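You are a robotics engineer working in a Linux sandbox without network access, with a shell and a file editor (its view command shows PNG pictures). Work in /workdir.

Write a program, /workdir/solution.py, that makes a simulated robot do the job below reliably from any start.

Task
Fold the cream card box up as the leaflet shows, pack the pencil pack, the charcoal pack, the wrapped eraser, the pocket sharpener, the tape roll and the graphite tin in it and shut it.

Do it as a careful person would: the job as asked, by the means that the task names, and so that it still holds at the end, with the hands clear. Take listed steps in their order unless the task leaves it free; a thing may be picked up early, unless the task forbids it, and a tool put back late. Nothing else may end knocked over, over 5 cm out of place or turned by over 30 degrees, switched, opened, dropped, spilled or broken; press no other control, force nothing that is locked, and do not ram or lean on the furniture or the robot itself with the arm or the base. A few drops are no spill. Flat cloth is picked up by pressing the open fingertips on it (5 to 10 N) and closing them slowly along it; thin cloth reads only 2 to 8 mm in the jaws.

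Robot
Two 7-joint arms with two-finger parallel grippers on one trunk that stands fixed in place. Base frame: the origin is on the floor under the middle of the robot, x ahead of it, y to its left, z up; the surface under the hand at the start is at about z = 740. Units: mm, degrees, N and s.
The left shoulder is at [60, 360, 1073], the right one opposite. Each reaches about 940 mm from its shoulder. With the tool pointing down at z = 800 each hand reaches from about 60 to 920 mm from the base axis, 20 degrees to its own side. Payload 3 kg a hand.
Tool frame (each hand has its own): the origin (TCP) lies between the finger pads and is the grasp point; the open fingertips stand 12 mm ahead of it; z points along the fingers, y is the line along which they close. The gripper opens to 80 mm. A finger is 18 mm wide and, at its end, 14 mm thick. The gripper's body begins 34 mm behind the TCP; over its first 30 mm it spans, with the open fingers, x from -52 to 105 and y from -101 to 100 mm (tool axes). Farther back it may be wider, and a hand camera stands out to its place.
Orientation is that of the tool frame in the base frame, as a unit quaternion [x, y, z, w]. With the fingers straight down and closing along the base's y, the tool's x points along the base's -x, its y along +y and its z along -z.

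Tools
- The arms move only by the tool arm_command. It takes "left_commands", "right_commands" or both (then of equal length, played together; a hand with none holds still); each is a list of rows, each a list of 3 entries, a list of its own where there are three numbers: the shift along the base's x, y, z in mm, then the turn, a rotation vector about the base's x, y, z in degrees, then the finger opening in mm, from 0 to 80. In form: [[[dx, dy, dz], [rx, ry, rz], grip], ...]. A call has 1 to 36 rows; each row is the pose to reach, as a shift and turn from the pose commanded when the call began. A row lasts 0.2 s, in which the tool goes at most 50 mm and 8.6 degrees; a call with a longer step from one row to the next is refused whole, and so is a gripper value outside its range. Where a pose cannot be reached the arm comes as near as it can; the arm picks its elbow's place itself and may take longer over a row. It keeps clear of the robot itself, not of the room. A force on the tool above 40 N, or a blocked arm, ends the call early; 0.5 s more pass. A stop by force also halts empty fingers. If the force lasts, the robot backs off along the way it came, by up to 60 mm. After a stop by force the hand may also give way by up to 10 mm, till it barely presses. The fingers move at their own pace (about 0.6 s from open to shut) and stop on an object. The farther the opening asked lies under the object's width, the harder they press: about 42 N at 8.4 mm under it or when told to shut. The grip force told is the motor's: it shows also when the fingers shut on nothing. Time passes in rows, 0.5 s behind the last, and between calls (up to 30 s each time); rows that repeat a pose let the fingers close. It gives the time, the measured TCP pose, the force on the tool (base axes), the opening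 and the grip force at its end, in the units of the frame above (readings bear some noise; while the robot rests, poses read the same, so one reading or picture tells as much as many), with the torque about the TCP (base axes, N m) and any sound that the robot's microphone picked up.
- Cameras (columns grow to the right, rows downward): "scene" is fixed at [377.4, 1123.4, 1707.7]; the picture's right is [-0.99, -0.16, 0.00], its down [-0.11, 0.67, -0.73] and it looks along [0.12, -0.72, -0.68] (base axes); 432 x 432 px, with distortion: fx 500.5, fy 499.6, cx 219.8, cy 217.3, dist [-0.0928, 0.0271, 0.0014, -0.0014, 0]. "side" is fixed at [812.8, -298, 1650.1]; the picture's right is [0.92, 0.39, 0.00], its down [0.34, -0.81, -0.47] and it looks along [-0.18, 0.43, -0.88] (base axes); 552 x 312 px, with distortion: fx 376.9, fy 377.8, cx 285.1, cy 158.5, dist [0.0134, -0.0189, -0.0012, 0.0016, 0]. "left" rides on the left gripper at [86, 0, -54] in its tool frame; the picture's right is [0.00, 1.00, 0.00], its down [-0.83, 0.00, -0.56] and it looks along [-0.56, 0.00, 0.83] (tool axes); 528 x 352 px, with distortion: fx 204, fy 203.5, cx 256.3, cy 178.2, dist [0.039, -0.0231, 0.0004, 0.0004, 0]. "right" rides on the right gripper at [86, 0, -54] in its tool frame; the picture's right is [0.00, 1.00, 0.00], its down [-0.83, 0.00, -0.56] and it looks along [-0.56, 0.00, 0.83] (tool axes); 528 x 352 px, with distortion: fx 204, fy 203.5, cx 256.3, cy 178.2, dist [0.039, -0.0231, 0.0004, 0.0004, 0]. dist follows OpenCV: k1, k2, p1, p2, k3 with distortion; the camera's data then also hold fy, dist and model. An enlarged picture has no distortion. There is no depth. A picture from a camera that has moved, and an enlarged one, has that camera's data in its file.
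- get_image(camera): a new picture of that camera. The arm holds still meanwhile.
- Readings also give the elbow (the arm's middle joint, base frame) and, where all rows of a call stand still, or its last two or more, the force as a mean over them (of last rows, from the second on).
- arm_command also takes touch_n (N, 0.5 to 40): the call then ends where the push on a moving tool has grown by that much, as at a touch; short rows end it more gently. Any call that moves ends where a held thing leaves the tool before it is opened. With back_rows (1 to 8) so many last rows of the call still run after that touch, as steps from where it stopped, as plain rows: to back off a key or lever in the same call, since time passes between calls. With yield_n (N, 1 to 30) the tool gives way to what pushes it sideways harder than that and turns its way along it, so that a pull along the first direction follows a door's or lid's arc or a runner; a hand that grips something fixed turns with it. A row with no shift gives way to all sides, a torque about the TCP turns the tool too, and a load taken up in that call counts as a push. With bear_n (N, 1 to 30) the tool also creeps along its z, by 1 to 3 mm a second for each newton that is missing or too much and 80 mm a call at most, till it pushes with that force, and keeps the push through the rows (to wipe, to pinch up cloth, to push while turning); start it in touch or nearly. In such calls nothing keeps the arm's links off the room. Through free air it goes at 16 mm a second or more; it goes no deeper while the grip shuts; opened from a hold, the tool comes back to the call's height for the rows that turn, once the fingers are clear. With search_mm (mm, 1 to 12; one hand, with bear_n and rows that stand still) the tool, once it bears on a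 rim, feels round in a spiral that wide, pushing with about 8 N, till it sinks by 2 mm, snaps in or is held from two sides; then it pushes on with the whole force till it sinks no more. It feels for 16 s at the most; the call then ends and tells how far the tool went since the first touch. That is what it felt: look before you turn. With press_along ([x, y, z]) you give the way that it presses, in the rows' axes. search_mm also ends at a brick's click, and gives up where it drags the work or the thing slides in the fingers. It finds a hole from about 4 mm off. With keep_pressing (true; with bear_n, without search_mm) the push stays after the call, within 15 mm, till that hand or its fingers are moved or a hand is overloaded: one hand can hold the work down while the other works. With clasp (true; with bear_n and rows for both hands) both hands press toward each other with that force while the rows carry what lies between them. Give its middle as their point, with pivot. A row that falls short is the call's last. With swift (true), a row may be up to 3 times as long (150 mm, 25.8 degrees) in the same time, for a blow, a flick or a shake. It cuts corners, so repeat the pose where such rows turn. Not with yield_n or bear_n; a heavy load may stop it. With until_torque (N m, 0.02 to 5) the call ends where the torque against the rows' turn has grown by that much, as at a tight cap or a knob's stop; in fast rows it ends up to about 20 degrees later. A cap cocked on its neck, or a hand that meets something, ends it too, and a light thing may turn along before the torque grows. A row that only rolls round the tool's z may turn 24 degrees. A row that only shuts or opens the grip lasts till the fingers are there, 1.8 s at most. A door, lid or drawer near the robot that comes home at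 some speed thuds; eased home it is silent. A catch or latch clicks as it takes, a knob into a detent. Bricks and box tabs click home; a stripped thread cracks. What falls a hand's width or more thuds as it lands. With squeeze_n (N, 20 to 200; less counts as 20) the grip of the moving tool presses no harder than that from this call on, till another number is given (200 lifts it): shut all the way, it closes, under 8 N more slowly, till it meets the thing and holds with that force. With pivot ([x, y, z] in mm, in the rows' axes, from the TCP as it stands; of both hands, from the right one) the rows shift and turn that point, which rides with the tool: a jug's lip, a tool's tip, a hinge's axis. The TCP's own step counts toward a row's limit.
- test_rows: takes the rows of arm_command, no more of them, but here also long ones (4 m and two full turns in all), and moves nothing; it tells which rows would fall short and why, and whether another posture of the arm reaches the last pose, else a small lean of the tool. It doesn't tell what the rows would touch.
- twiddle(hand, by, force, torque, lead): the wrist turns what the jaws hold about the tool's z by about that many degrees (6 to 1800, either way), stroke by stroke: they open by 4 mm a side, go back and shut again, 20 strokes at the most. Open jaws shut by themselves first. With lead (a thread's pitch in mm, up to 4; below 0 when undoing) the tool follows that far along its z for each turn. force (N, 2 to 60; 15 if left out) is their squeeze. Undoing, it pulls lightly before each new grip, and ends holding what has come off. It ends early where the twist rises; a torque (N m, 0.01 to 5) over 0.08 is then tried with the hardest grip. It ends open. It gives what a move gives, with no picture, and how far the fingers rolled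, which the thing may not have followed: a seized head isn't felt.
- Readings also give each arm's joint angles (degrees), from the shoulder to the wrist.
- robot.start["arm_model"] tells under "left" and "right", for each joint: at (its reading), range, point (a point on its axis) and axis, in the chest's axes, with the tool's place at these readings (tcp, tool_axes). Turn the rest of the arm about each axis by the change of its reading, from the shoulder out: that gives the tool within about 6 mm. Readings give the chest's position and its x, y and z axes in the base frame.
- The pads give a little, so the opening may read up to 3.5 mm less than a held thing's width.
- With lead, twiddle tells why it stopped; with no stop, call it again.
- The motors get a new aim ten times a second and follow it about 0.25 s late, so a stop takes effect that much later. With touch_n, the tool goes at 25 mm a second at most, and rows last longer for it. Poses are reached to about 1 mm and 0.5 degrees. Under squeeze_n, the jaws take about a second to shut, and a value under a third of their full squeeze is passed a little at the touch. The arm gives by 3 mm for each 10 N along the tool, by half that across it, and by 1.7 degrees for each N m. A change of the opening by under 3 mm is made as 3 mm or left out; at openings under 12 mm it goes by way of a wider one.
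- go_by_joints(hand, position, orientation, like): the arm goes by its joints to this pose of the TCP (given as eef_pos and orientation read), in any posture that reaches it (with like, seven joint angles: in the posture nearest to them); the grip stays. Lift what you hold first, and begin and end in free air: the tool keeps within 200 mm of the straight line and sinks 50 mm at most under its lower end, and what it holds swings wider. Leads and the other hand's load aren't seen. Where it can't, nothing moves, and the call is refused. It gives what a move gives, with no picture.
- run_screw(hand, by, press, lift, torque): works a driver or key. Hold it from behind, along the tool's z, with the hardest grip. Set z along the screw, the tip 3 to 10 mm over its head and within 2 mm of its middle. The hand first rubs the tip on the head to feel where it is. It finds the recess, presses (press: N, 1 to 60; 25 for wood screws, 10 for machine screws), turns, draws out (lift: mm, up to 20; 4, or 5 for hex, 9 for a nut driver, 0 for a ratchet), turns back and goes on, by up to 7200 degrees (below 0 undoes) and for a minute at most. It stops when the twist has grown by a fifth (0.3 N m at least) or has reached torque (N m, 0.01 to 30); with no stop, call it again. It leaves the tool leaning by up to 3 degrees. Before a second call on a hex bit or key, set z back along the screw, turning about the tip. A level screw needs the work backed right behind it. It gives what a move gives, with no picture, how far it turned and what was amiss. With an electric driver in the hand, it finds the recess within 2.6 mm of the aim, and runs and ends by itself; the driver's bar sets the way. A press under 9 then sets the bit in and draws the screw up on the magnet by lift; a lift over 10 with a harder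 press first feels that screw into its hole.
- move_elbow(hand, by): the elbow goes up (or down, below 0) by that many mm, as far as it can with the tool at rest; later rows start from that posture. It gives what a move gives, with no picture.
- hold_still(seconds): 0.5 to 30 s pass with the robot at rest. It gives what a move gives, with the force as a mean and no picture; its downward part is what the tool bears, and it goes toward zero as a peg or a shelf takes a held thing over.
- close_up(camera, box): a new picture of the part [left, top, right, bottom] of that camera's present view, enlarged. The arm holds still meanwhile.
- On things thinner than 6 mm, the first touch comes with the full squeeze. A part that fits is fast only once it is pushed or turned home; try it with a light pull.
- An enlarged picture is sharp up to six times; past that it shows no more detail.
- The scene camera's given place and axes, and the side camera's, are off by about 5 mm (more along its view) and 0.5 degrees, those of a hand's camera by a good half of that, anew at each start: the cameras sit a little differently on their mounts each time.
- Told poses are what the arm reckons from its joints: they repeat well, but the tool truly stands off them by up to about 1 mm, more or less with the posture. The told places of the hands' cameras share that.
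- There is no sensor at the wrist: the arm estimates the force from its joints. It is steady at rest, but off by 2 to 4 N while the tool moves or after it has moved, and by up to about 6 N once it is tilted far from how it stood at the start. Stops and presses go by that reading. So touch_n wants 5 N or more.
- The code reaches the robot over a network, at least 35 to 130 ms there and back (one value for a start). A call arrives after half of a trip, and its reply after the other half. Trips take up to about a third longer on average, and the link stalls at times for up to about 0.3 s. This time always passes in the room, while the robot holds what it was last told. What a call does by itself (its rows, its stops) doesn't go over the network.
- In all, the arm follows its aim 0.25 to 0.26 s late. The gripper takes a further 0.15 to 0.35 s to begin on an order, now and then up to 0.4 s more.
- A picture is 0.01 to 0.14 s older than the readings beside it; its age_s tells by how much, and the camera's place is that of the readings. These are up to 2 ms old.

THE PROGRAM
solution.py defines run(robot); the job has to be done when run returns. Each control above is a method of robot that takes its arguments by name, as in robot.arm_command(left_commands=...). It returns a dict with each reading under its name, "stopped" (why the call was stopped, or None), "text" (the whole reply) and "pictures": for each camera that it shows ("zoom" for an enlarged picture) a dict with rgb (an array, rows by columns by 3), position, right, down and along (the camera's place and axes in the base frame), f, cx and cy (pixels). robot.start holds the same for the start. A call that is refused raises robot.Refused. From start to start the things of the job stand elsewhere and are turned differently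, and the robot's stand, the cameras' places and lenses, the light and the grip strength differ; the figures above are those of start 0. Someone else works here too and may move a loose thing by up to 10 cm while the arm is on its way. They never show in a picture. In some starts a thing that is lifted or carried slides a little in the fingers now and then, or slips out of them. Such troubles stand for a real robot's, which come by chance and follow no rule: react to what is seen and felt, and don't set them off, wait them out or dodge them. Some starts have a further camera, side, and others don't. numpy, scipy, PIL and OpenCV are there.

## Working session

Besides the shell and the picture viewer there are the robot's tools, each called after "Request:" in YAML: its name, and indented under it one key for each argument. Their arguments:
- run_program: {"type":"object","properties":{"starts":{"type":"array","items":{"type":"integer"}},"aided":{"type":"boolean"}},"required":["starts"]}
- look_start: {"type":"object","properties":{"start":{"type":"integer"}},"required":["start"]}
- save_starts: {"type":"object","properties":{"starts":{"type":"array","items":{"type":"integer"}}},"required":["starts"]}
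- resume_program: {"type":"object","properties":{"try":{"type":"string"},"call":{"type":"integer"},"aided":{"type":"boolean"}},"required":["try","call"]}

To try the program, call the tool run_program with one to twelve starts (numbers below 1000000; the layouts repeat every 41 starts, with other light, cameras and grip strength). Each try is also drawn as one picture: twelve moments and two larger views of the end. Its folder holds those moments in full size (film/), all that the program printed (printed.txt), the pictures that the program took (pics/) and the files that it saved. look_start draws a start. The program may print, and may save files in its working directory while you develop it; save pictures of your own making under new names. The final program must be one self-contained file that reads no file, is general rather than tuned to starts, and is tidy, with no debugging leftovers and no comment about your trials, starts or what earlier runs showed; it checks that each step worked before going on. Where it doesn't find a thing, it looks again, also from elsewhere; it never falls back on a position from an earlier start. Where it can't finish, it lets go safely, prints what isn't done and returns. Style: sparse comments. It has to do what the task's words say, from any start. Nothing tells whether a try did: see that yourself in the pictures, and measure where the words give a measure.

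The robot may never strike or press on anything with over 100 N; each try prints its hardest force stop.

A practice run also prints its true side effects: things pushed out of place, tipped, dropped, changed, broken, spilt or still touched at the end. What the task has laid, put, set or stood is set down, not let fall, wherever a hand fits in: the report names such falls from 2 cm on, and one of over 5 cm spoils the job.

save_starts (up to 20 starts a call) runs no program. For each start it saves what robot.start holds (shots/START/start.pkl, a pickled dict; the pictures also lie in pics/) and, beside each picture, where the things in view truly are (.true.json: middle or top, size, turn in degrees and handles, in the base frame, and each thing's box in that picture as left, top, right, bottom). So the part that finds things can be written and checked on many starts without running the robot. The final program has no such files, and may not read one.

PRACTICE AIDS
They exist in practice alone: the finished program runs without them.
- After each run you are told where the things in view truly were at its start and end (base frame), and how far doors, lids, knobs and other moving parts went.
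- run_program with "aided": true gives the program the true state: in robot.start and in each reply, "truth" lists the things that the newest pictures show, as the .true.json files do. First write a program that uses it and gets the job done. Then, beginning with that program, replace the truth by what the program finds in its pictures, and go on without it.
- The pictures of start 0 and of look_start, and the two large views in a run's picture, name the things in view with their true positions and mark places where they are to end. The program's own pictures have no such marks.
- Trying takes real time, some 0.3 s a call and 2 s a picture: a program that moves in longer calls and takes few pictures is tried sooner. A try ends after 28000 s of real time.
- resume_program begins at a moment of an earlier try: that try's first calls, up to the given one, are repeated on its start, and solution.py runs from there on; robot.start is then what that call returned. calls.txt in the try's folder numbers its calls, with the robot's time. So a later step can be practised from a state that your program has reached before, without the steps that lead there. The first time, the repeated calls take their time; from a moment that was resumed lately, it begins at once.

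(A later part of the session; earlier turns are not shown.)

```bash
cd /workdir; ls; ls exp runs
```

```text
arm.py
exp
geo.py
last.sh
lib0.py
mk.py
mont.py
off.py
pics
runs
shots
solution.py
start0
tools_summ.py
topv.py
exp:
e1.py
e2.py
e3.py
e4.py
e5.py
e6.py
e7.py
kin.py
lib.py
model.py
steps.py

runs:
003_start2
004_start2
005_start2
006_start2
007_start2
008_start2
009_start2
010_start2
011_start2
012_start2
013_start2
014_start2
015_start2
016_start2
017_start2
018_start2
019_start2
020_start2
021_start2
022_start2
023_start2
024_start2
025_start2
026_start2
027_start2
028_start2
029_start2
030_start2
031_start2
032_start2
033_start2
034_start2
035_start2
036_start2
037_start2
038_start2
039_start2
040_start2
041_start2
042_start2
```

```bash
cd /workdir; cat exp/lib.py exp/model.py
```

```text
import numpy as np, cv2, pickle, base64, json
from scipy.spatial.transform import Rotation as Rot, Slerp
np.set_printoptions(precision=1,suppress=True,linewidth=200)
DOWN=Rot.from_quat([0,1,0,0])
def Rz(a): return Rot.from_euler('z',a,degrees=True)
def Ry(a): return Rot.from_euler('y',a,degrees=True)
def Rx(a): return Rot.from_euler('x',a,degrees=True)
def V(*a): return np.array(a,float)
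sin=lambda a: np.sin(np.radians(a)); cos=lambda a: np.cos(np.radians(a))
TIP=V(0,0,12)
LOG=open('log.txt','w')
REP=open('replies.txt','w')
def log(*a): print(*a,file=LOG,flush=True)
SHORT={'right side':'Rs','left side':'Ls','right front ear':'RF','left front ear':'LF','right back ear':'RB','left back ear':'LB','front wall':'fw','wall top':'wt','inner wall':'iw','back wall':'bw','lid':'lid','left lid wing':'Lw','right lid wing':'Rw','lid flap':'flap'}
class Bot:
    def __init__(s,robot):
        s.r=robot; s.last=robot.start; s.cmd={}; s.grip={}; s.T={}; s.strict=True; s.n=0; s.now={}
        s.o=V(0,0,740); s.R=Rz(0)
        s.note(s.last)
        for h in ('left','right'):
            s.sync(h); s.grip[h]=float(np.clip(round(s.last[h+'_grip_width']),0,80))
            if s.grip[h]<4: s.grip[h]=0.0
        s.mem={}; s.states={}
        if STATE: s.__dict__.update(pickle.loads(base64.b64decode(STATE)))
    def save(s):
        s.states[s.n]=pickle.dumps({k:getattr(s,k) for k in ('cmd','grip','n','o','R','mem','T')})
        pickle.dump(s.states,open('states.pkl','wb'))
    def pose(s,h): return np.array(s.last[h+'_eef_pos']),Rot.from_quat(s.last[h+'_orientation'])
    def sync(s,h): s.cmd[h]=s.pose(h)
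    def note(s,r):
        if 'left_eef_pos' in r: s.last=r
        print(json.dumps({'n':getattr(s,'n',0),**{k:v for k,v in r.items() if k not in('pictures','arm_model')}},default=str),file=REP,flush=True)
        s.now={}
        for t in (r.get('truth') or []):
            s.T[t['name']]=t
            if 'now' in t: s.now[SHORT[t['name'][15:]]]=t['now']
        return r
    def frame(s):
        t=s.T['cream card box']; s.o=V(t['centre'][0],t['centre'][1],740); s.R=Rz(t['yaw'])
    def W(s,p,R): return s.o+s.R.apply(p)-(s.R*R).apply(TIP), s.R*R
    def local(s,h,cmd=False):
        p,R=s.cmd[h] if cmd else s.pose(h)
        return s.R.inv().apply(p+R.apply(TIP)-s.o), s.R.inv()*R
    def F(s,h): return s.R.inv().apply(s.last.get(h+'_mean force') or s.last[h+'_wrist_force'])
    def st(s,tag=''):
        t=s.T['cream card box']; c=s.R.inv().apply(V(*t['centre'])-s.o)
        log(f"{s.n:3d} {tag:10s} L{s.local('left')[0]}{s.F('left')} R{s.local('right')[0]}{s.F('right')} box{c}{t['yaw']-s.R.as_euler('zyx',degrees=True)[0]:.0f}/{t['tilt']}",' '.join(f'{k}={v:.1f}' for k,v in s.now.items() if abs(v)>0.15))
    def err(s,h): return np.round((s.local(h)[1]*s.local(h,True)[1].inv()).as_rotvec(degrees=True),1)
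    def q(s): log('     q',*[str(np.round(s.last[h+k]).astype(int).tolist()) for h in ('left','right') for k in ('_joint angles','_elbow')])
    def pic(s,c,box=None):
        s.n+=1
        r=s.note(s.r.get_image(camera=c) if box is None else s.r.close_up(camera=c,box=box)); s.save(); return r
    def joints(s,h,p,R,like=None):
        kw={} if like is None else {'like':list(like)}; s.n+=1
        r=s.note(s.r.go_by_joints(hand=h,position=[float(x) for x in p],orientation=R.as_quat().tolist(),**kw)); s.sync(h)
        if r['stopped']: log('STOP',r['stopped'])
        s.save()
        return r
    def move(s,left=None,right=None,v=40,w=8,hold=0,**kw):
        """waypoints (tip position, rotation, grip) in the box frame"""
        paths={h:(p if isinstance(p,list) else [p]) for h,p in (('left',left),('right',right)) if p is not None}
        N=max(len(p) for p in paths.values()); rows={h:[] for h in paths}
        cur={h:(*s.local(h,True),s.grip[h]) for h in paths}
        for i in range(N):
            nxt={}
            for h,p in paths.items():
                q=p[min(i,len(p)-1)]; nxt[h]=(V(*q[0]) if q[0] is not None else cur[h][0],q[1] if len(q)>1 and q[1] is not None else cur[h][1],q[2] if len(q)>2 else cur[h][2])
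            n=int(max(1,*[np.ceil(max(np.linalg.norm(nxt[h][0]-cur[h][0])/v,np.degrees((nxt[h][1]*cur[h][1].inv()).magnitude())/w)-1e-6) for h in paths]))
            for h in paths:
                rv=(nxt[h][1]*cur[h][1].inv()).as_rotvec()
                for k in range(1,n+1):
                    rows[h].append((*s.W(cur[h][0]+(nxt[h][0]-cur[h][0])*k/n,Rot.from_rotvec(rv*k/n)*cur[h][1]),nxt[h][2]))
            cur=nxt
        for h in rows: rows[h]+= [rows[h][-1]]*hold
        M=len(next(iter(rows.values())))
        for i in range(0,M,36):
            a={}
            for h in rows:
                p0,R0=s.cmd[h]
                a[h+'_commands']=[[(p-p0).tolist(),(R*R0.inv()).as_rotvec(degrees=True).tolist(),float(g)] for p,R,g in rows[h][i:i+36]]
            s.n+=1; r=s.note(s.r.arm_command(**a,**kw))
            for h in rows:
                e=rows[h][i:i+36][-1]; s.cmd[h]=e[:2]; s.grip[h]=e[2]
            extra=[l for l in r['text'].split('\n') if not l.startswith(('time_s','left_','right_','chest','left joints','right joints','stops so far'))]
            if extra: log('   >>',' | '.join(extra)[:400])
            if r['stopped'] or 'out of reach' in r['text']:
                for h in (('left','right') if r['stopped'] else rows): s.sync(h)
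                s.save()
                if s.strict and not kw.get('touch_n'): s.st('halt'); s.q(); s.pic('scene'); raise SystemError('halt')
                break
            s.save()
        return r
def tool(yaw,lean=0,roll=0):
    """tool pointing down, camera toward yaw; lean>0 moves the wrist to the camera side; roll about the camera direction"""
    return Rz(yaw)*Ry(lean)*Rx(roll)*Rz(180)*DOWN
def test(b,**poses):
    a={}
    for h,ps in poses.items():
        p0,R0=b.cmd[h]; a[h+'_commands']=[]
        for q in ps:
            p,R=b.W(V(*q[0]),q[1]); a[h+'_commands'].append([(p-p0).tolist(),(R*R0.inv()).as_rotvec(degrees=True).tolist(),q[2]])
    return b.r.test_rows(**a)
from scipy.spatial import ConvexHull
TH=2.6; HZ=1.3
def _mir(p): return [(-x,y) for x,y in p]
def _sym(p): return p+_mir(p)[::-1]
# name: parent, pivot(x,y), axis(x,y), outline
PAN={'base':(None,(0,0),(1,0),_sym([(101.5,-76.5),(101.5,76.5)])),
 'fw':('base',(0,-76.5),(-1,0),_sym([(102.5,-76.5),(102.5,-123.6)])),
 'wt':('fw',(0,-123.6),(-1,0),_sym([(98.5,-123.6),(98.5,-130.3)])),
 'iw':('wt',(0,-130.3),(-1,0),_sym([(98.5,-130.3),(96,-174.5),(73,-177.3)])),
 'bw':('base',(0,76.5),(1,0),_sym([(102,76.5),(102,123.6)])),
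 'lid':('bw',(0,123.6),(1,0),_sym([(97.5,123.6),(97.5,266.8)])),
 'flap':('lid',(0,266.8),(1,0),_sym([(92,266.8),(81,305.5)]))}
for S,m in (('R',1),('L',-1)):
    f=(lambda p:p) if m>0 else _mir
    PAN[S+'s']=('base',(101.5*m,0),(0,-m),f([(101.5,-73.2),(148.5,-73.2),(148.5,73.2),(101.5,73.2)]))
    PAN[S+'F']=(S+'s',(125*m,-73.2),(-1,0),f([(104.5,-73.2),(147,-73.2),(147,-112),(138,-132),(104.5,-132)]))
    PAN[S+'B']=(S+'s',(125*m,73.2),(1,0),f([(104.5,73.2),(147,73.2),(147,108),(137,127),(104.5,127)]))
    PAN[S+'w']=('lid',(96.8*m,195),(0,-m),f([(96.8,130),(104,131.5),(113,136),(122,146),(136,172),(136,245),(98,260),(96.8,260)]))
def panel_T(ang):
    T={}
    for k,(par,pv,ax,_) in PAN.items():
        if par is None: T[k]=(np.eye(3),np.zeros(3)); continue
        R=Rot.from_rotvec(V(*ax,0)*ang.get(k,0),degrees=True).as_matrix(); c=V(*pv,HZ)
        Rp,tp=T[par]; T[k]=(Rp@R,Rp@(c-R@c)+tp)
    return T
class Hull:
    def __init__(s,pts,step=2.5):
        pts=np.array(pts,float); h=ConvexHull(pts); s.eq=np.unique(np.round(h.equations,5),axis=0); s.v=pts[h.vertices]
        on=np.abs(s.v@s.eq[:,:3].T+s.eq[:,3])<1e-2; s.e=[(i,j) for i in range(len(s.v)) for j in range(i) if (on[i]&on[j]).sum()>=2]
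        s.s=np.vstack([np.linspace(s.v[i],s.v[j],int(np.linalg.norm(s.v[i]-s.v[j])/step)+2) for i,j in s.e])
        s.c=s.v.mean(0); s.r=np.linalg.norm(s.v-s.c,axis=1).max()
    def sd(s,P): return (P@s.eq[:,:3].T+s.eq[:,3]).max(1)
def _box(x,y,z): return [(a,b,c) for a in x for b in y for c in z]
PH={k:Hull([(x,y,z) for x,y in v[3] for z in (0,TH)]) for k,v in PAN.items()}
# hand parts, origin at the finger tips (tool z=12)
FING=[Hull(_box((-9,9),(0,m*14.3),(0,-19))+_box((-10.5,10.5),(m*1,m*25.5),(-35,-46))) for m in (1,-1)]
HP={'body':Hull(_box((-14,14),(-92,92),(-46,))+_box((-21,21),(-102,102),(-56,-122))+_box((-31,31),(-31,31),(-115,))),
    'cam':Hull([(x,y,z-12) for y in (-17,17) for x,z in ((87,-46),(107,-69),(88,-83),(69,-59))]),
    'strut':Hull([(x,y,z-12) for y in (-8,8) for x,z in ((78,-66),(82,-75),(25,-88),(28,-98))]),
    'dummy':Hull(_box((-52,-27),(-17,17),(-57,-97))),
    'wrist':Hull([(45*cos(a),45*sin(a),z) for a in range(0,360,30) for z in (-127,-290)],6),
    'pilot':Hull(_box((-25,25),(0,-97),(-130,-170)),5),'cable':Hull(_box((-7,7),(40,108),(-100,-142)),5)}
def hand_parts(p,R,g):
    M=R.as_matrix(); p=V(*p)
    out={k:(h,M,p) for k,h in HP.items()}
    out['f+']=(FING[0],M,p+M[:,1]*g/2); out['f-']=(FING[1],M,p-M[:,1]*g/2)
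    return out
def box_parts(ang): return {k:(PH[k],*t) for k,t in panel_T(ang).items()}
def dist(A,B,far=30):
    (a,Ra,ta),(b,Rb,tb)=A,B
    d=np.linalg.norm(Ra@a.c+ta-Rb@b.c-tb)-a.r-b.r
    if d>far: return d
    return min(b.sd((a.s@Ra.T+ta-tb)@Rb).min(),a.sd((b.s@Rb.T+tb-ta)@Ra).min())
def near(A,B,lim=6):
    return {(i,j):round(float(d),1) for i,x in A.items() for j,y in B.items() if (d:=dist(x,y,lim))<lim}
def low(A,lim=6): return {(i,'table'):round(float(z),1) for i,(h,R,t) in A.items() if (z:=(h.v@R.T+t)[:,2].min())<lim}
def report(ang,L=None,R=None,lim=5):
    B=box_parts(ang); o={}; H={n:hand_parts(*q) for n,q in (('L',L),('R',R)) if q}
    for n,h in H.items(): o.update({n+':'+i+'/'+j:d for (i,j),d in {**near(h,B,lim),**low(h,lim)}.items()})
    if len(H)==2: o.update({'LR:'+i+'/'+j:d for (i,j),d in near(H['L'],H['R'],lim+5).items()})
    return ' '.join(f'{k}={v}' for k,v in o.items())
def draw(ang,L=None,R=None,view=(-60,25),sc=1.2,size=480,centre=(0,0,60)):
    az,el=view; f=-V(cos(el)*cos(az),cos(el)*sin(az),sin(el)); rt=V(-sin(az),cos(az),0); up=np.cross(rt,f)
    im=np.full((size,size,3),255,np.uint8); items=[(v,(0,90,170)) for v in box_parts(ang).values()]
    for q,c in ((L,(200,60,0)),(R,(0,140,0))):
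        if q: items+=[(v,c) for v in hand_parts(*q).values()]
    for (h,M,t),c in items:
        P=h.v@M.T+t-centre; uv=np.stack([P@rt,-P@up],1)*sc+size/2
        for i,j in h.e: cv2.line(im,tuple((uv[i]*8).astype(int)),tuple((uv[j]*8).astype(int)),c,1,cv2.LINE_AA,3)
    return im
```

```bash
cd /workdir; cat exp/kin.py exp/steps.py exp/e7.py; cat mk.py
```

```text
AM={"left": {"at": [16.12, 11.33, 3.41, 112.77, -0.84, 55.89, 19.96], "range": [[-164.0, 164.0], [-99.0, 99.0], [-164.0, 164.0], [6.0, 174.0], [-164.0, 164.0], [-33.0, 179.0], [-209.0, 119.0]], "point": [[60.0, 360.0, 0.0], [60.0, 360.0, 0.0], [119.7, 342.8, 309.8], [195.9, 315.6, 293.7], [538.7, 192.6, 146.8], [538.7, 192.6, 146.8], [621.5, 162.6, 39.9]], "axis": [[0.0, 0.0, -1.0], [0.2777, 0.9607, 0.0], [-0.1888, 0.0546, -0.9805], [0.3332, 0.9428, -0.0117], [-0.7787, 0.2822, 0.5603], [0.341, 0.9401, 0.0004], [-0.0006, -0.0002, 1.0]], "slides": [False, False, False, False, False, False, False], "tcp": [621.6, 162.6, -60.1], "tool_axes": [[-1.0, -0.0004, -0.0006], [-0.0004, 1.0, 0.0002], [0.0006, 0.0002, -1.0]]}, "right": {"at": [7.65, -17.67, 6.57, 151.02, 2.72, 46.66, 12.0], "range": [[-164.0, 164.0], [-99.0, 99.0], [-164.0, 164.0], [6.0, 174.0], [-164.0, 164.0], [-33.0, 179.0], [-209.0, 119.0]], "point": [[60.0, -360.0, 0.0], [60.0, -360.0, 0.0], [-35.0, -372.8, 301.1], [41.1, -353.0, 326.0], [368.4, -279.3, 121.8], [368.4, -279.3, 121.8], [454.3, -261.0, 14.7]], "axis": [[0.0, 0.0, 1.0], [-0.1331, 0.9911, 0.0], [-0.3008, -0.0404, 0.9528], [-0.2402, 0.9701, -0.0347], [0.7102, 0.1513, -0.6875], [-0.2086, 0.978, -0.0003], [-0.0015, -0.0006, -1.0]], "slides": [False, False, False, False, False, False, False], "tcp": [454.2, -261.0, -85.3], "tool_axes": [[-1.0, -0.0007, 0.0015], [-0.0007, 1.0, -0.0006], [-0.0015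, -0.0006, -1.0]]}}
class Arm:
    def __init__(s,h):
        m=AM[h]; s.sign=1 if h=='left' else -1
        s.pt=np.array(m['point']+[m['tcp']])+[0,0,1073]; s.ax=np.array(m['axis']); s.at=np.array(m['at'])
        s.ax/=np.linalg.norm(s.ax,axis=1)[:,None]
        s.K=np.array([np.cross(np.eye(3),a) for a in s.ax]); s.K2=s.K@s.K; s.tool=np.array(m['tool_axes']).T
        s.lo,s.hi=np.array(m['range']).T; s.lo[3]=30; s.lo[5]=0
    def fk(s,q):
        t=np.radians(q-s.at)[:,None,None]; r=np.eye(3)+np.sin(t)*s.K+(1-np.cos(t))*s.K2
        R=np.eye(3); P=[s.pt[0]]; A=[]
        for i in range(7):
            A.append(R@s.ax[i]); R=R@r[i]; P.append(P[-1]+R@(s.pt[i+1]-s.pt[i]))
        return np.array(P),np.array(A),R@s.tool
    def follow(s,q,p,R,free=np.ones(7),n=60):
        q=np.array(q,float); R=R.as_matrix()
        for i in range(n):
            P,A,M=s.fk(q); e=np.r_[p-P[7],300*Rot.from_matrix(R@M.T).as_rotvec()]; d=np.linalg.norm(e)
            if d<2: return q
            J=np.c_[np.cross(A,P[7]-P[:7]),300*A].T*free
            q+=np.degrees(J.T@np.linalg.solve(J@J.T+100*np.eye(6),e*min(1,70/d)))
    def seed(s,p,R,q3):
        q=V(np.degrees(np.arctan2(s.sign*p[1]-360,p[0]-60))-q3*.6,35,q3,110,0,40,0)
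        q[6]=-s.sign*0; M=s.fk(q)[2]; z=Rot.from_matrix(M.T@R.as_matrix()).as_rotvec(degrees=True)[2]
        q[6]=z*np.sign(s.fk(q)[1][6]@M[:,2])
        q=s.follow(q,p,R,V(1,1,0,1,1,1,1))
        if q is not None: q[6]=(q[6]+225)%360-225
        return q
    def room(s,q): return np.minimum(q-s.lo,s.hi-q).min()
    def links(s,q):
        P,A,M=s.fk(q); n=-s.sign*A[5]; f=A[4]*np.sign(A[4]@(P[4]-P[3])); z=M[:,2]; w=P[5]; u=np.linspace(0,1,6)[:,None]
        C=[(w-n*10,w+n*80,50),(w+n*85,w+n*60-f*190,38),(w-f*200,w-f*390,62),(P[6]-z*150,P[6]-z*20,72),(w,P[6]-z*107,48)]
        return np.vstack([np.c_[a+(b-a)*u,np.full(6,r)] for a,b,r in C])
ARM={h:Arm(h) for h in AM}
def gap(a,b): return (np.linalg.norm(a[:,None,:3]-b[None,:,:3],axis=2)-a[:,None,3]-b[None,:,3]).min()
def postures(b,h,paths,q3s=(0,15,30,45)):
    """for each path and elbow: (room, path index, first joints, link spheres on the way)"""
    out=[]; A=ARM[h]
    for k,path in enumerate(paths):
        W=[b.W(V(*p[0]),p[1]) for p in path]
        for q3 in q3s:
            Q=[A.seed(*W[0],q3)]
            for w in W[1:]:
                if Q[-1] is not None: Q.append(A.follow(Q[-1],*w))
            if Q[-1] is None: continue
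            out.append((min(A.room(q) for q in Q),k,Q[0],np.vstack([A.links(q) for q in Q])))
    return out
def stage(b,**paths):
    """choose the best of the paths for each hand and go to its first pose"""
    C={h:postures(b,h,p) for h,p in paths.items()}
    for h in ARM:
        if h not in C: q=np.array(b.last[h+'_joint angles']); C[h]=[(99,None,q,ARM[h].links(q))]
    sc=lambda l,r: min(l[0],15)+min(r[0],15)+.5*min(gap(l[3],r[3]),60)-.03*(abs(l[2][2]-15)+abs(r[2][2]-15))+3*min(0,l[0]-4,r[0]-4)
    l,r=max(((l,r) for l in C['left'] for r in C['right']),key=lambda x:sc(*x))
    log('     stage room',round(l[0]),round(r[0]),'gap',round(gap(l[3],r[3])),l[1],r[1],l[2].round(),r[2].round())
    pick={'left':l,'right':r}
    now={h:ARM[h].links(np.array(b.last[h+'_joint angles'])) for h in ARM}
    order=sorted(paths,key=lambda h:-gap(ARM[h].links(pick[h][2]),now['left' if h=='right' else 'right']))
    for h in order:
        q=paths[h][pick[h][1]][0]; b.joints(h,*b.W(V(*q[0]),q[1]),pick[h][2])
    b.move(**{h:paths[h][pick[h][1]][0] for h in paths})
    return {h:pick[h][1] for h in paths}
def flip(path): return [(p[0],p[1]*Rz(180),*p[2:]) for p in path]
def both(path): return [path,flip(path)]
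def up(q,z=110): return (V(*q[0])+V(0,0,z),*q[1:])
HAND={-1:'left',1:'right'}; SN={-1:'L',1:'R'}
FPTS={1:Hull(FING[0].v,0.7).s,-1:Hull(FING[1].v,0.7).s}
def meet(ang,panel,p,d,R,g,f,push=0):
    """slide the hand from p along d till finger f touches the panel"""
    M,t=panel_T(ang)[panel]; d=V(*d)/np.linalg.norm(d)
    q=(R.apply(FPTS[f]+V(0,f*g/2,0))+p-t)@M; e=d@M
    s=((0 if e[2]>0 else TH)-q[:,2])/e[2]; hit=q[:,:2]+s[:,None]*e[:2]
    eq=ConvexHull(np.array(PAN[panel][3])).equations
    ok=(hit@eq[:,:2].T+eq[:,2]).max(1)<0
    return V(*p)+d*(s[ok].min()+push)
def spot(ang,panel,x,y,z=0):
    M,t=panel_T(ang)[panel]; return M@V(x,y,z)+t
def mv(b,m,work=None,hold_=None,**kw):
    return b.move(**{HAND[m]:work,HAND[-m]:hold_},**kw)

def press(b,h,p,R,g,force,push=(0,0)):
    """set the fingertips on the card at p and press"""
    b.move(**{h:(V(*p)+V(0,0,14),R,g)},hold=2); f0=b.F(h)
    q=V(*p)+V(0,0,2.6-force/3.5)
    for i in range(3):
        b.move(**{h:(q,)},v=4,hold=2); f=b.F(h)-f0+V(*push,0)
        if abs(f[2]-force)<3 and np.hypot(*f[:2])<3: break
        q=q+V(f[0]/4,f[1]/4,(f[2]-force)/2.5)
    b.st('press')
def lift(b,h,hinge,u,L,Rg,pre,top,t=2.5,need=5):
    """hinge: point on the hinge, u: outward unit vector"""
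    tilt=Rot.from_rotvec(np.cross(V(0,0,1),u)*t,degrees=True); R=tilt*Rg
    P=lambda r,z:(V(*hinge)+u*r+V(0,0,z)-tilt.apply(u*40),R,80)
    b.move(**{h:P(L+8,12)},hold=2); f0=b.F(h)
    b.move(**{h:[P(L+6,2),P(L+3,-1)]},v=4,hold=2); b.st('table')
    r=L-pre/3.2
    for i in range(3):
        b.move(**{h:P(r,-1)},v=2,hold=2); f=(b.F(h)-f0)@u; b.st('pre')
        if f>pre-1.5: break
        r-=(pre-f)/2.5
    b.move(**{h:[P((r-k/7)*cos(top*k/10),-1+(r+1)*sin(top*k/10)) for k in range(1,11)]},v=4,hold=8); b.st('lifted')
    ok=(b.F(h)-f0)@u>need
    b.move(**{h:[P(L*cos(top/2)+2,L*sin(top)*.75),P(L+8,L*sin(top)*.7),P(L+10,L*sin(top)+30)]},v=10); b.st('rel')
    return ok
def side(b,m):
    out=90-90*m; S=SN[m]+'s'; w,h=HAND[m],HAND[-m]
    mv(b,m,((m*120,0,150),tool(270),80),((-55*m,0,150),tool(180-out,10),60)); b.pic(w)
    press(b,h,(-55*m,0,1.5),tool(180-out,10),60,30,(7*m,0))
    for i in range(3):
        if lift(b,w,(m*101.5,0,0),V(m,0,0),47,tool(270),15+2*i,46): break
    mv(b,m,[((m*175,0,70),tool(out),0),((m*170,0,30),tool(out,20))])
    R=tool(out,20); Z=lambda a: max(4,min(47*sin(a)-np.interp(a,(45,70),(10,14)),29))
    Q=lambda a,push:(meet({S:a},S,V(m*200,0,Z(a)),(-m,0,0),R,0,1,push),R,0)
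    mv(b,m,((m*166,0,4),R,0),v=8,hold=1)
    def O(a,push):
        ang={S:a}; n=panel_T(ang)[S][0][:,2]
        return (meet(ang,S,spot(ang,S,m*138,0)+R.apply(V(-9,0,0))*-1-25*n,n,R,0,1,push),R,0)
    mv(b,m,[Q(a,np.interp(a,(17,40),(0,1.5))) for a in range(17,105,6)]+[O(a,1.5) for a in (110,118,126,132)],v=5,hold=1); b.st('over')
    f0=b.F(w)
    for a in (138,144,149,153,TOP,TOP):
        lag=b.local(w,True)[0]-b.local(w)[0]
        mv(b,m,(O(a,0)[0]+lag,),v=3,hold=1); b.st(f'o{a}')
        if np.linalg.norm(b.F(w))>30: break
    mv(b,m,(None,),hold=20); b.st('held')
    mv(b,m,[O(a,-1) for a in (145,130,115,105)]+[Q(a,-1) for a in (95,85,72)]+[((m*140,0,70),)],v=8); b.st('rel')
    mv(b,m,((m*140,0,150),tool(270),80),((-55*m,0,150),))
TOP=155
def ear(b,m,e,top=152,hold=15,r=46,sa=90,a0=-30):
    """e=-1 front, +1 back"""
    S=SN[m]+'s'; E=SN[m]+('F' if e<0 else 'B'); h,o=HAND[-e],HAND[e]; fl=0
    def Q(a,g,up=0,sa=sa):
        M,t=panel_T({S:sa,E:a})[E]
        return (M@V(m*(128+up),e*(73.2+r),HZ)+t,Rot.from_matrix(M)*Ry(90*m)*tool(-90*e+180*fl),g)
    H=((35*m,200 if e<0 else -150,0.3),tool(180),80)
    k=stage(b,**{h:both([Q(a0,40,100)]+[Q(a,40) for a in (a0,30,90,top)]),o:both([up(H),H])}); fl=k[h]
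    press(b,o,H[0],H[1]*Rz(180*k[o]),80,22)
    b.move(**{h:Q(a0,40,0)},v=20)
    b.move(**{h:Q(a0,0,0)},hold=3); b.st('grip')
    b.move(**{h:[Q(a,0) for a in np.linspace(a0,top,24)[1:]]},w=8.5,hold=hold); b.st(f'{E}{top}')
    b.move(**{h:[Q(a,0) for a in (135,120,105,88)]},w=8.5,hold=1); b.st('back')
    b.move(**{h:Q(88,30)},hold=3); b.move(**{h:Q(88,30,100),o:(V(*H[0])+V(0,0,120),)},v=20); b.st('rel')

def wall_pose(m,g,up=0,sa=90,y=0,yaw=270):
    M,t=panel_T({SN[m]+'s':sa})[SN[m]+'s']
    return (M@V(m*(128+up),y,HZ)+t,Rot.from_matrix(M)*Ry(90*m)*tool(yaw),g)
def ears(b,m,**kw):
    out=90-90*m; h=HAND[-m]
    mv(b,m,((m*135,0,150),tool(270),80),wall_pose(-m,50,100)); b.pic(HAND[m]); b.q()
    b.move(**{h:wall_pose(-m,50)},v=20); b.move(**{h:wall_pose(-m,0)},hold=3); b.st('held')
    for e in (1,-1):
        if e<0: mv(b,m,((m*135,0,130),tool(out),40)); b.q()
        ear(b,m,e,**kw)
    mv(b,m,((m*135,0,150),tool(out)),wall_pose(-m,50),hold=2); b.move(**{h:wall_pose(-m,50,100)},v=25); b.st('ears'); b.q()

def front_path(x=28,g=42):
    R=tool(0); out=[]
    for a in range(12,91,6):
        ang={'fw':a,'wt':7,'iw':7}; z=max(4,spot(ang,'iw',0,-174.5)[2]-13)
        out.append((ang,(meet(ang,'iw',V(x,-260,z),(0,1,0),R,g,-1,1),R,g)))
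    for th in range(20,161,10):
        wt=min(th-min(11,th/3),97); ang={'fw':90,'wt':wt,'iw':th-wt}; n=panel_T(ang)['iw'][0][:,2]
        corner=spot(ang,'iw',x,-130.3-np.interp(th,(60,120),(31,37)))
        if th>100: g=min(g,round(corner[1]+79+np.interp(th,(110,150),(4,0))))
        k=np.interp(th,(60,90),(14,0))
        p=meet(ang,'iw',corner-V(0,g/2+k,0)-25*n,n,R,g,-1,1)
        out.append((ang,(p,R,g)))
    return out
HOLDF=((-34,85,5),Rx(3)*tool(180),80)
def front(b,X=28):
    stage(b,left=[[up(HOLDF,140),HOLDF]],right=[[((0,-150,150),tool(0),80),((0,-135,0),tool(0),80)]+[q for a,q in front_path(X)[::6]]]); b.pic('right')
    press(b,'left',(-34,85,2.8),HOLDF[1],80,28,(0,-6))
    for i in range(4):
        if lift(b,'right',(0,-76.5,0),V(0,-1,0),98,tool(0),12,60,need=2.5): break
    P=front_path(X)[1:]
    b.move(right=[((X,-220,110),tool(0),42),((X,-220,15),)],v=25,hold=1); b.st('low'); b.q()
    b.move(right=[q for a,q in P[:10]],v=8,hold=1); b.st('72'); P=P[10:]
    for i in range(0,len(P),2):
        b.move(right=[q for a,q in P[i:i+2]],v=5,hold=1); a=P[i:i+2][-1][0]; b.st(f"{a['fw']}/{a['wt']*2:.0f}")
    b.move(right=((X,-73.2,21),None,14),v=3,hold=3); b.st('14')
    b.move(right=(None,None,0),hold=5); b.st('shut'); log(b.last['right_grip_width'])
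    b.move(right=(None,None,40),hold=3); b.st('open')
    b.move(right=((X,-73,150),),left=((-34,85,150),),v=25); b.st('up')

def slide(b,h,x,y,yaw,v=20,w=5):
    """carry the gripped box to a new pose in the base frame"""
    p,R=b.local(h,True); y0=b.R.as_euler('zyx',degrees=True)[0]; d=b.R.inv().apply(V(x,y,740)-b.o); n=int(abs(yaw-y0)/5)+1
    b.move(**{h:[(d*k/n+Rz((yaw-y0)*k/n).apply(p),Rz((yaw-y0)*k/n)*R) for k in range(1,n+1)]},v=v,w=w,hold=1)
    b.o=V(x,y,740); b.R=Rz(yaw); b.st('slid'); b.q()
def run(robot):
    b=Bot(robot); b.frame(); b.sync('left'); b.strict=False
    def S(t): b.st(t); log('      ',b.last['right_grip_width'],b.last['right_grasp_force'])
    b.move(right=[((56,-66,150),tool(0),0),((56,-66,60),)],hold=2); S('above')
    b.move(right=((0,-71,60),tool(270),0),hold=1)
    b.move(right=((0,-71,54),),hold=1)
    for z in (50,47,44,41,38):
        b.move(right=((0,-71,z),),v=3,hold=2); S(f'z{z}')
    b.move(right=((0,-71,70),),v=10,hold=2); S('off')
    b.move(right=((56,-73,70),tool(0),30)); b.move(right=((56,-73,10),),v=15,hold=1); S('astride')
    b.move(right=(None,None,0),hold=5); S('shut')
    for z in (7,4,1):
        b.move(right=((56,-73,z),),v=3,hold=2); S(f'z{z}')
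    b.move(right=((56,-73,9),),v=3); b.move(right=(None,None,30),hold=3); S('open')
    b.move(right=((56,-73,100),),v=25); S('up')
    b.move(right=((0,-20,70),tool(90),80)); r=b.pic('right'); b.pic('right',[130,60,400,240])
"""mk.py exp [try call]: build solution.py from exp/lib.py, exp/model.py and exp/<exp>.py"""
import sys,pickle,base64,glob
st=''
if len(sys.argv)>2:
    d=glob.glob(f'runs/{sys.argv[2]}*')[0]
    st=base64.b64encode(pickle.load(open(d+'/states.pkl','rb'))[int(sys.argv[3])]).decode()
open('solution.py','w').write(f'STATE={st!r}\n'+''.join(open(f'exp/{n}.py').read() for n in ['lib','model','kin']+sys.argv[1].split(',')))
```

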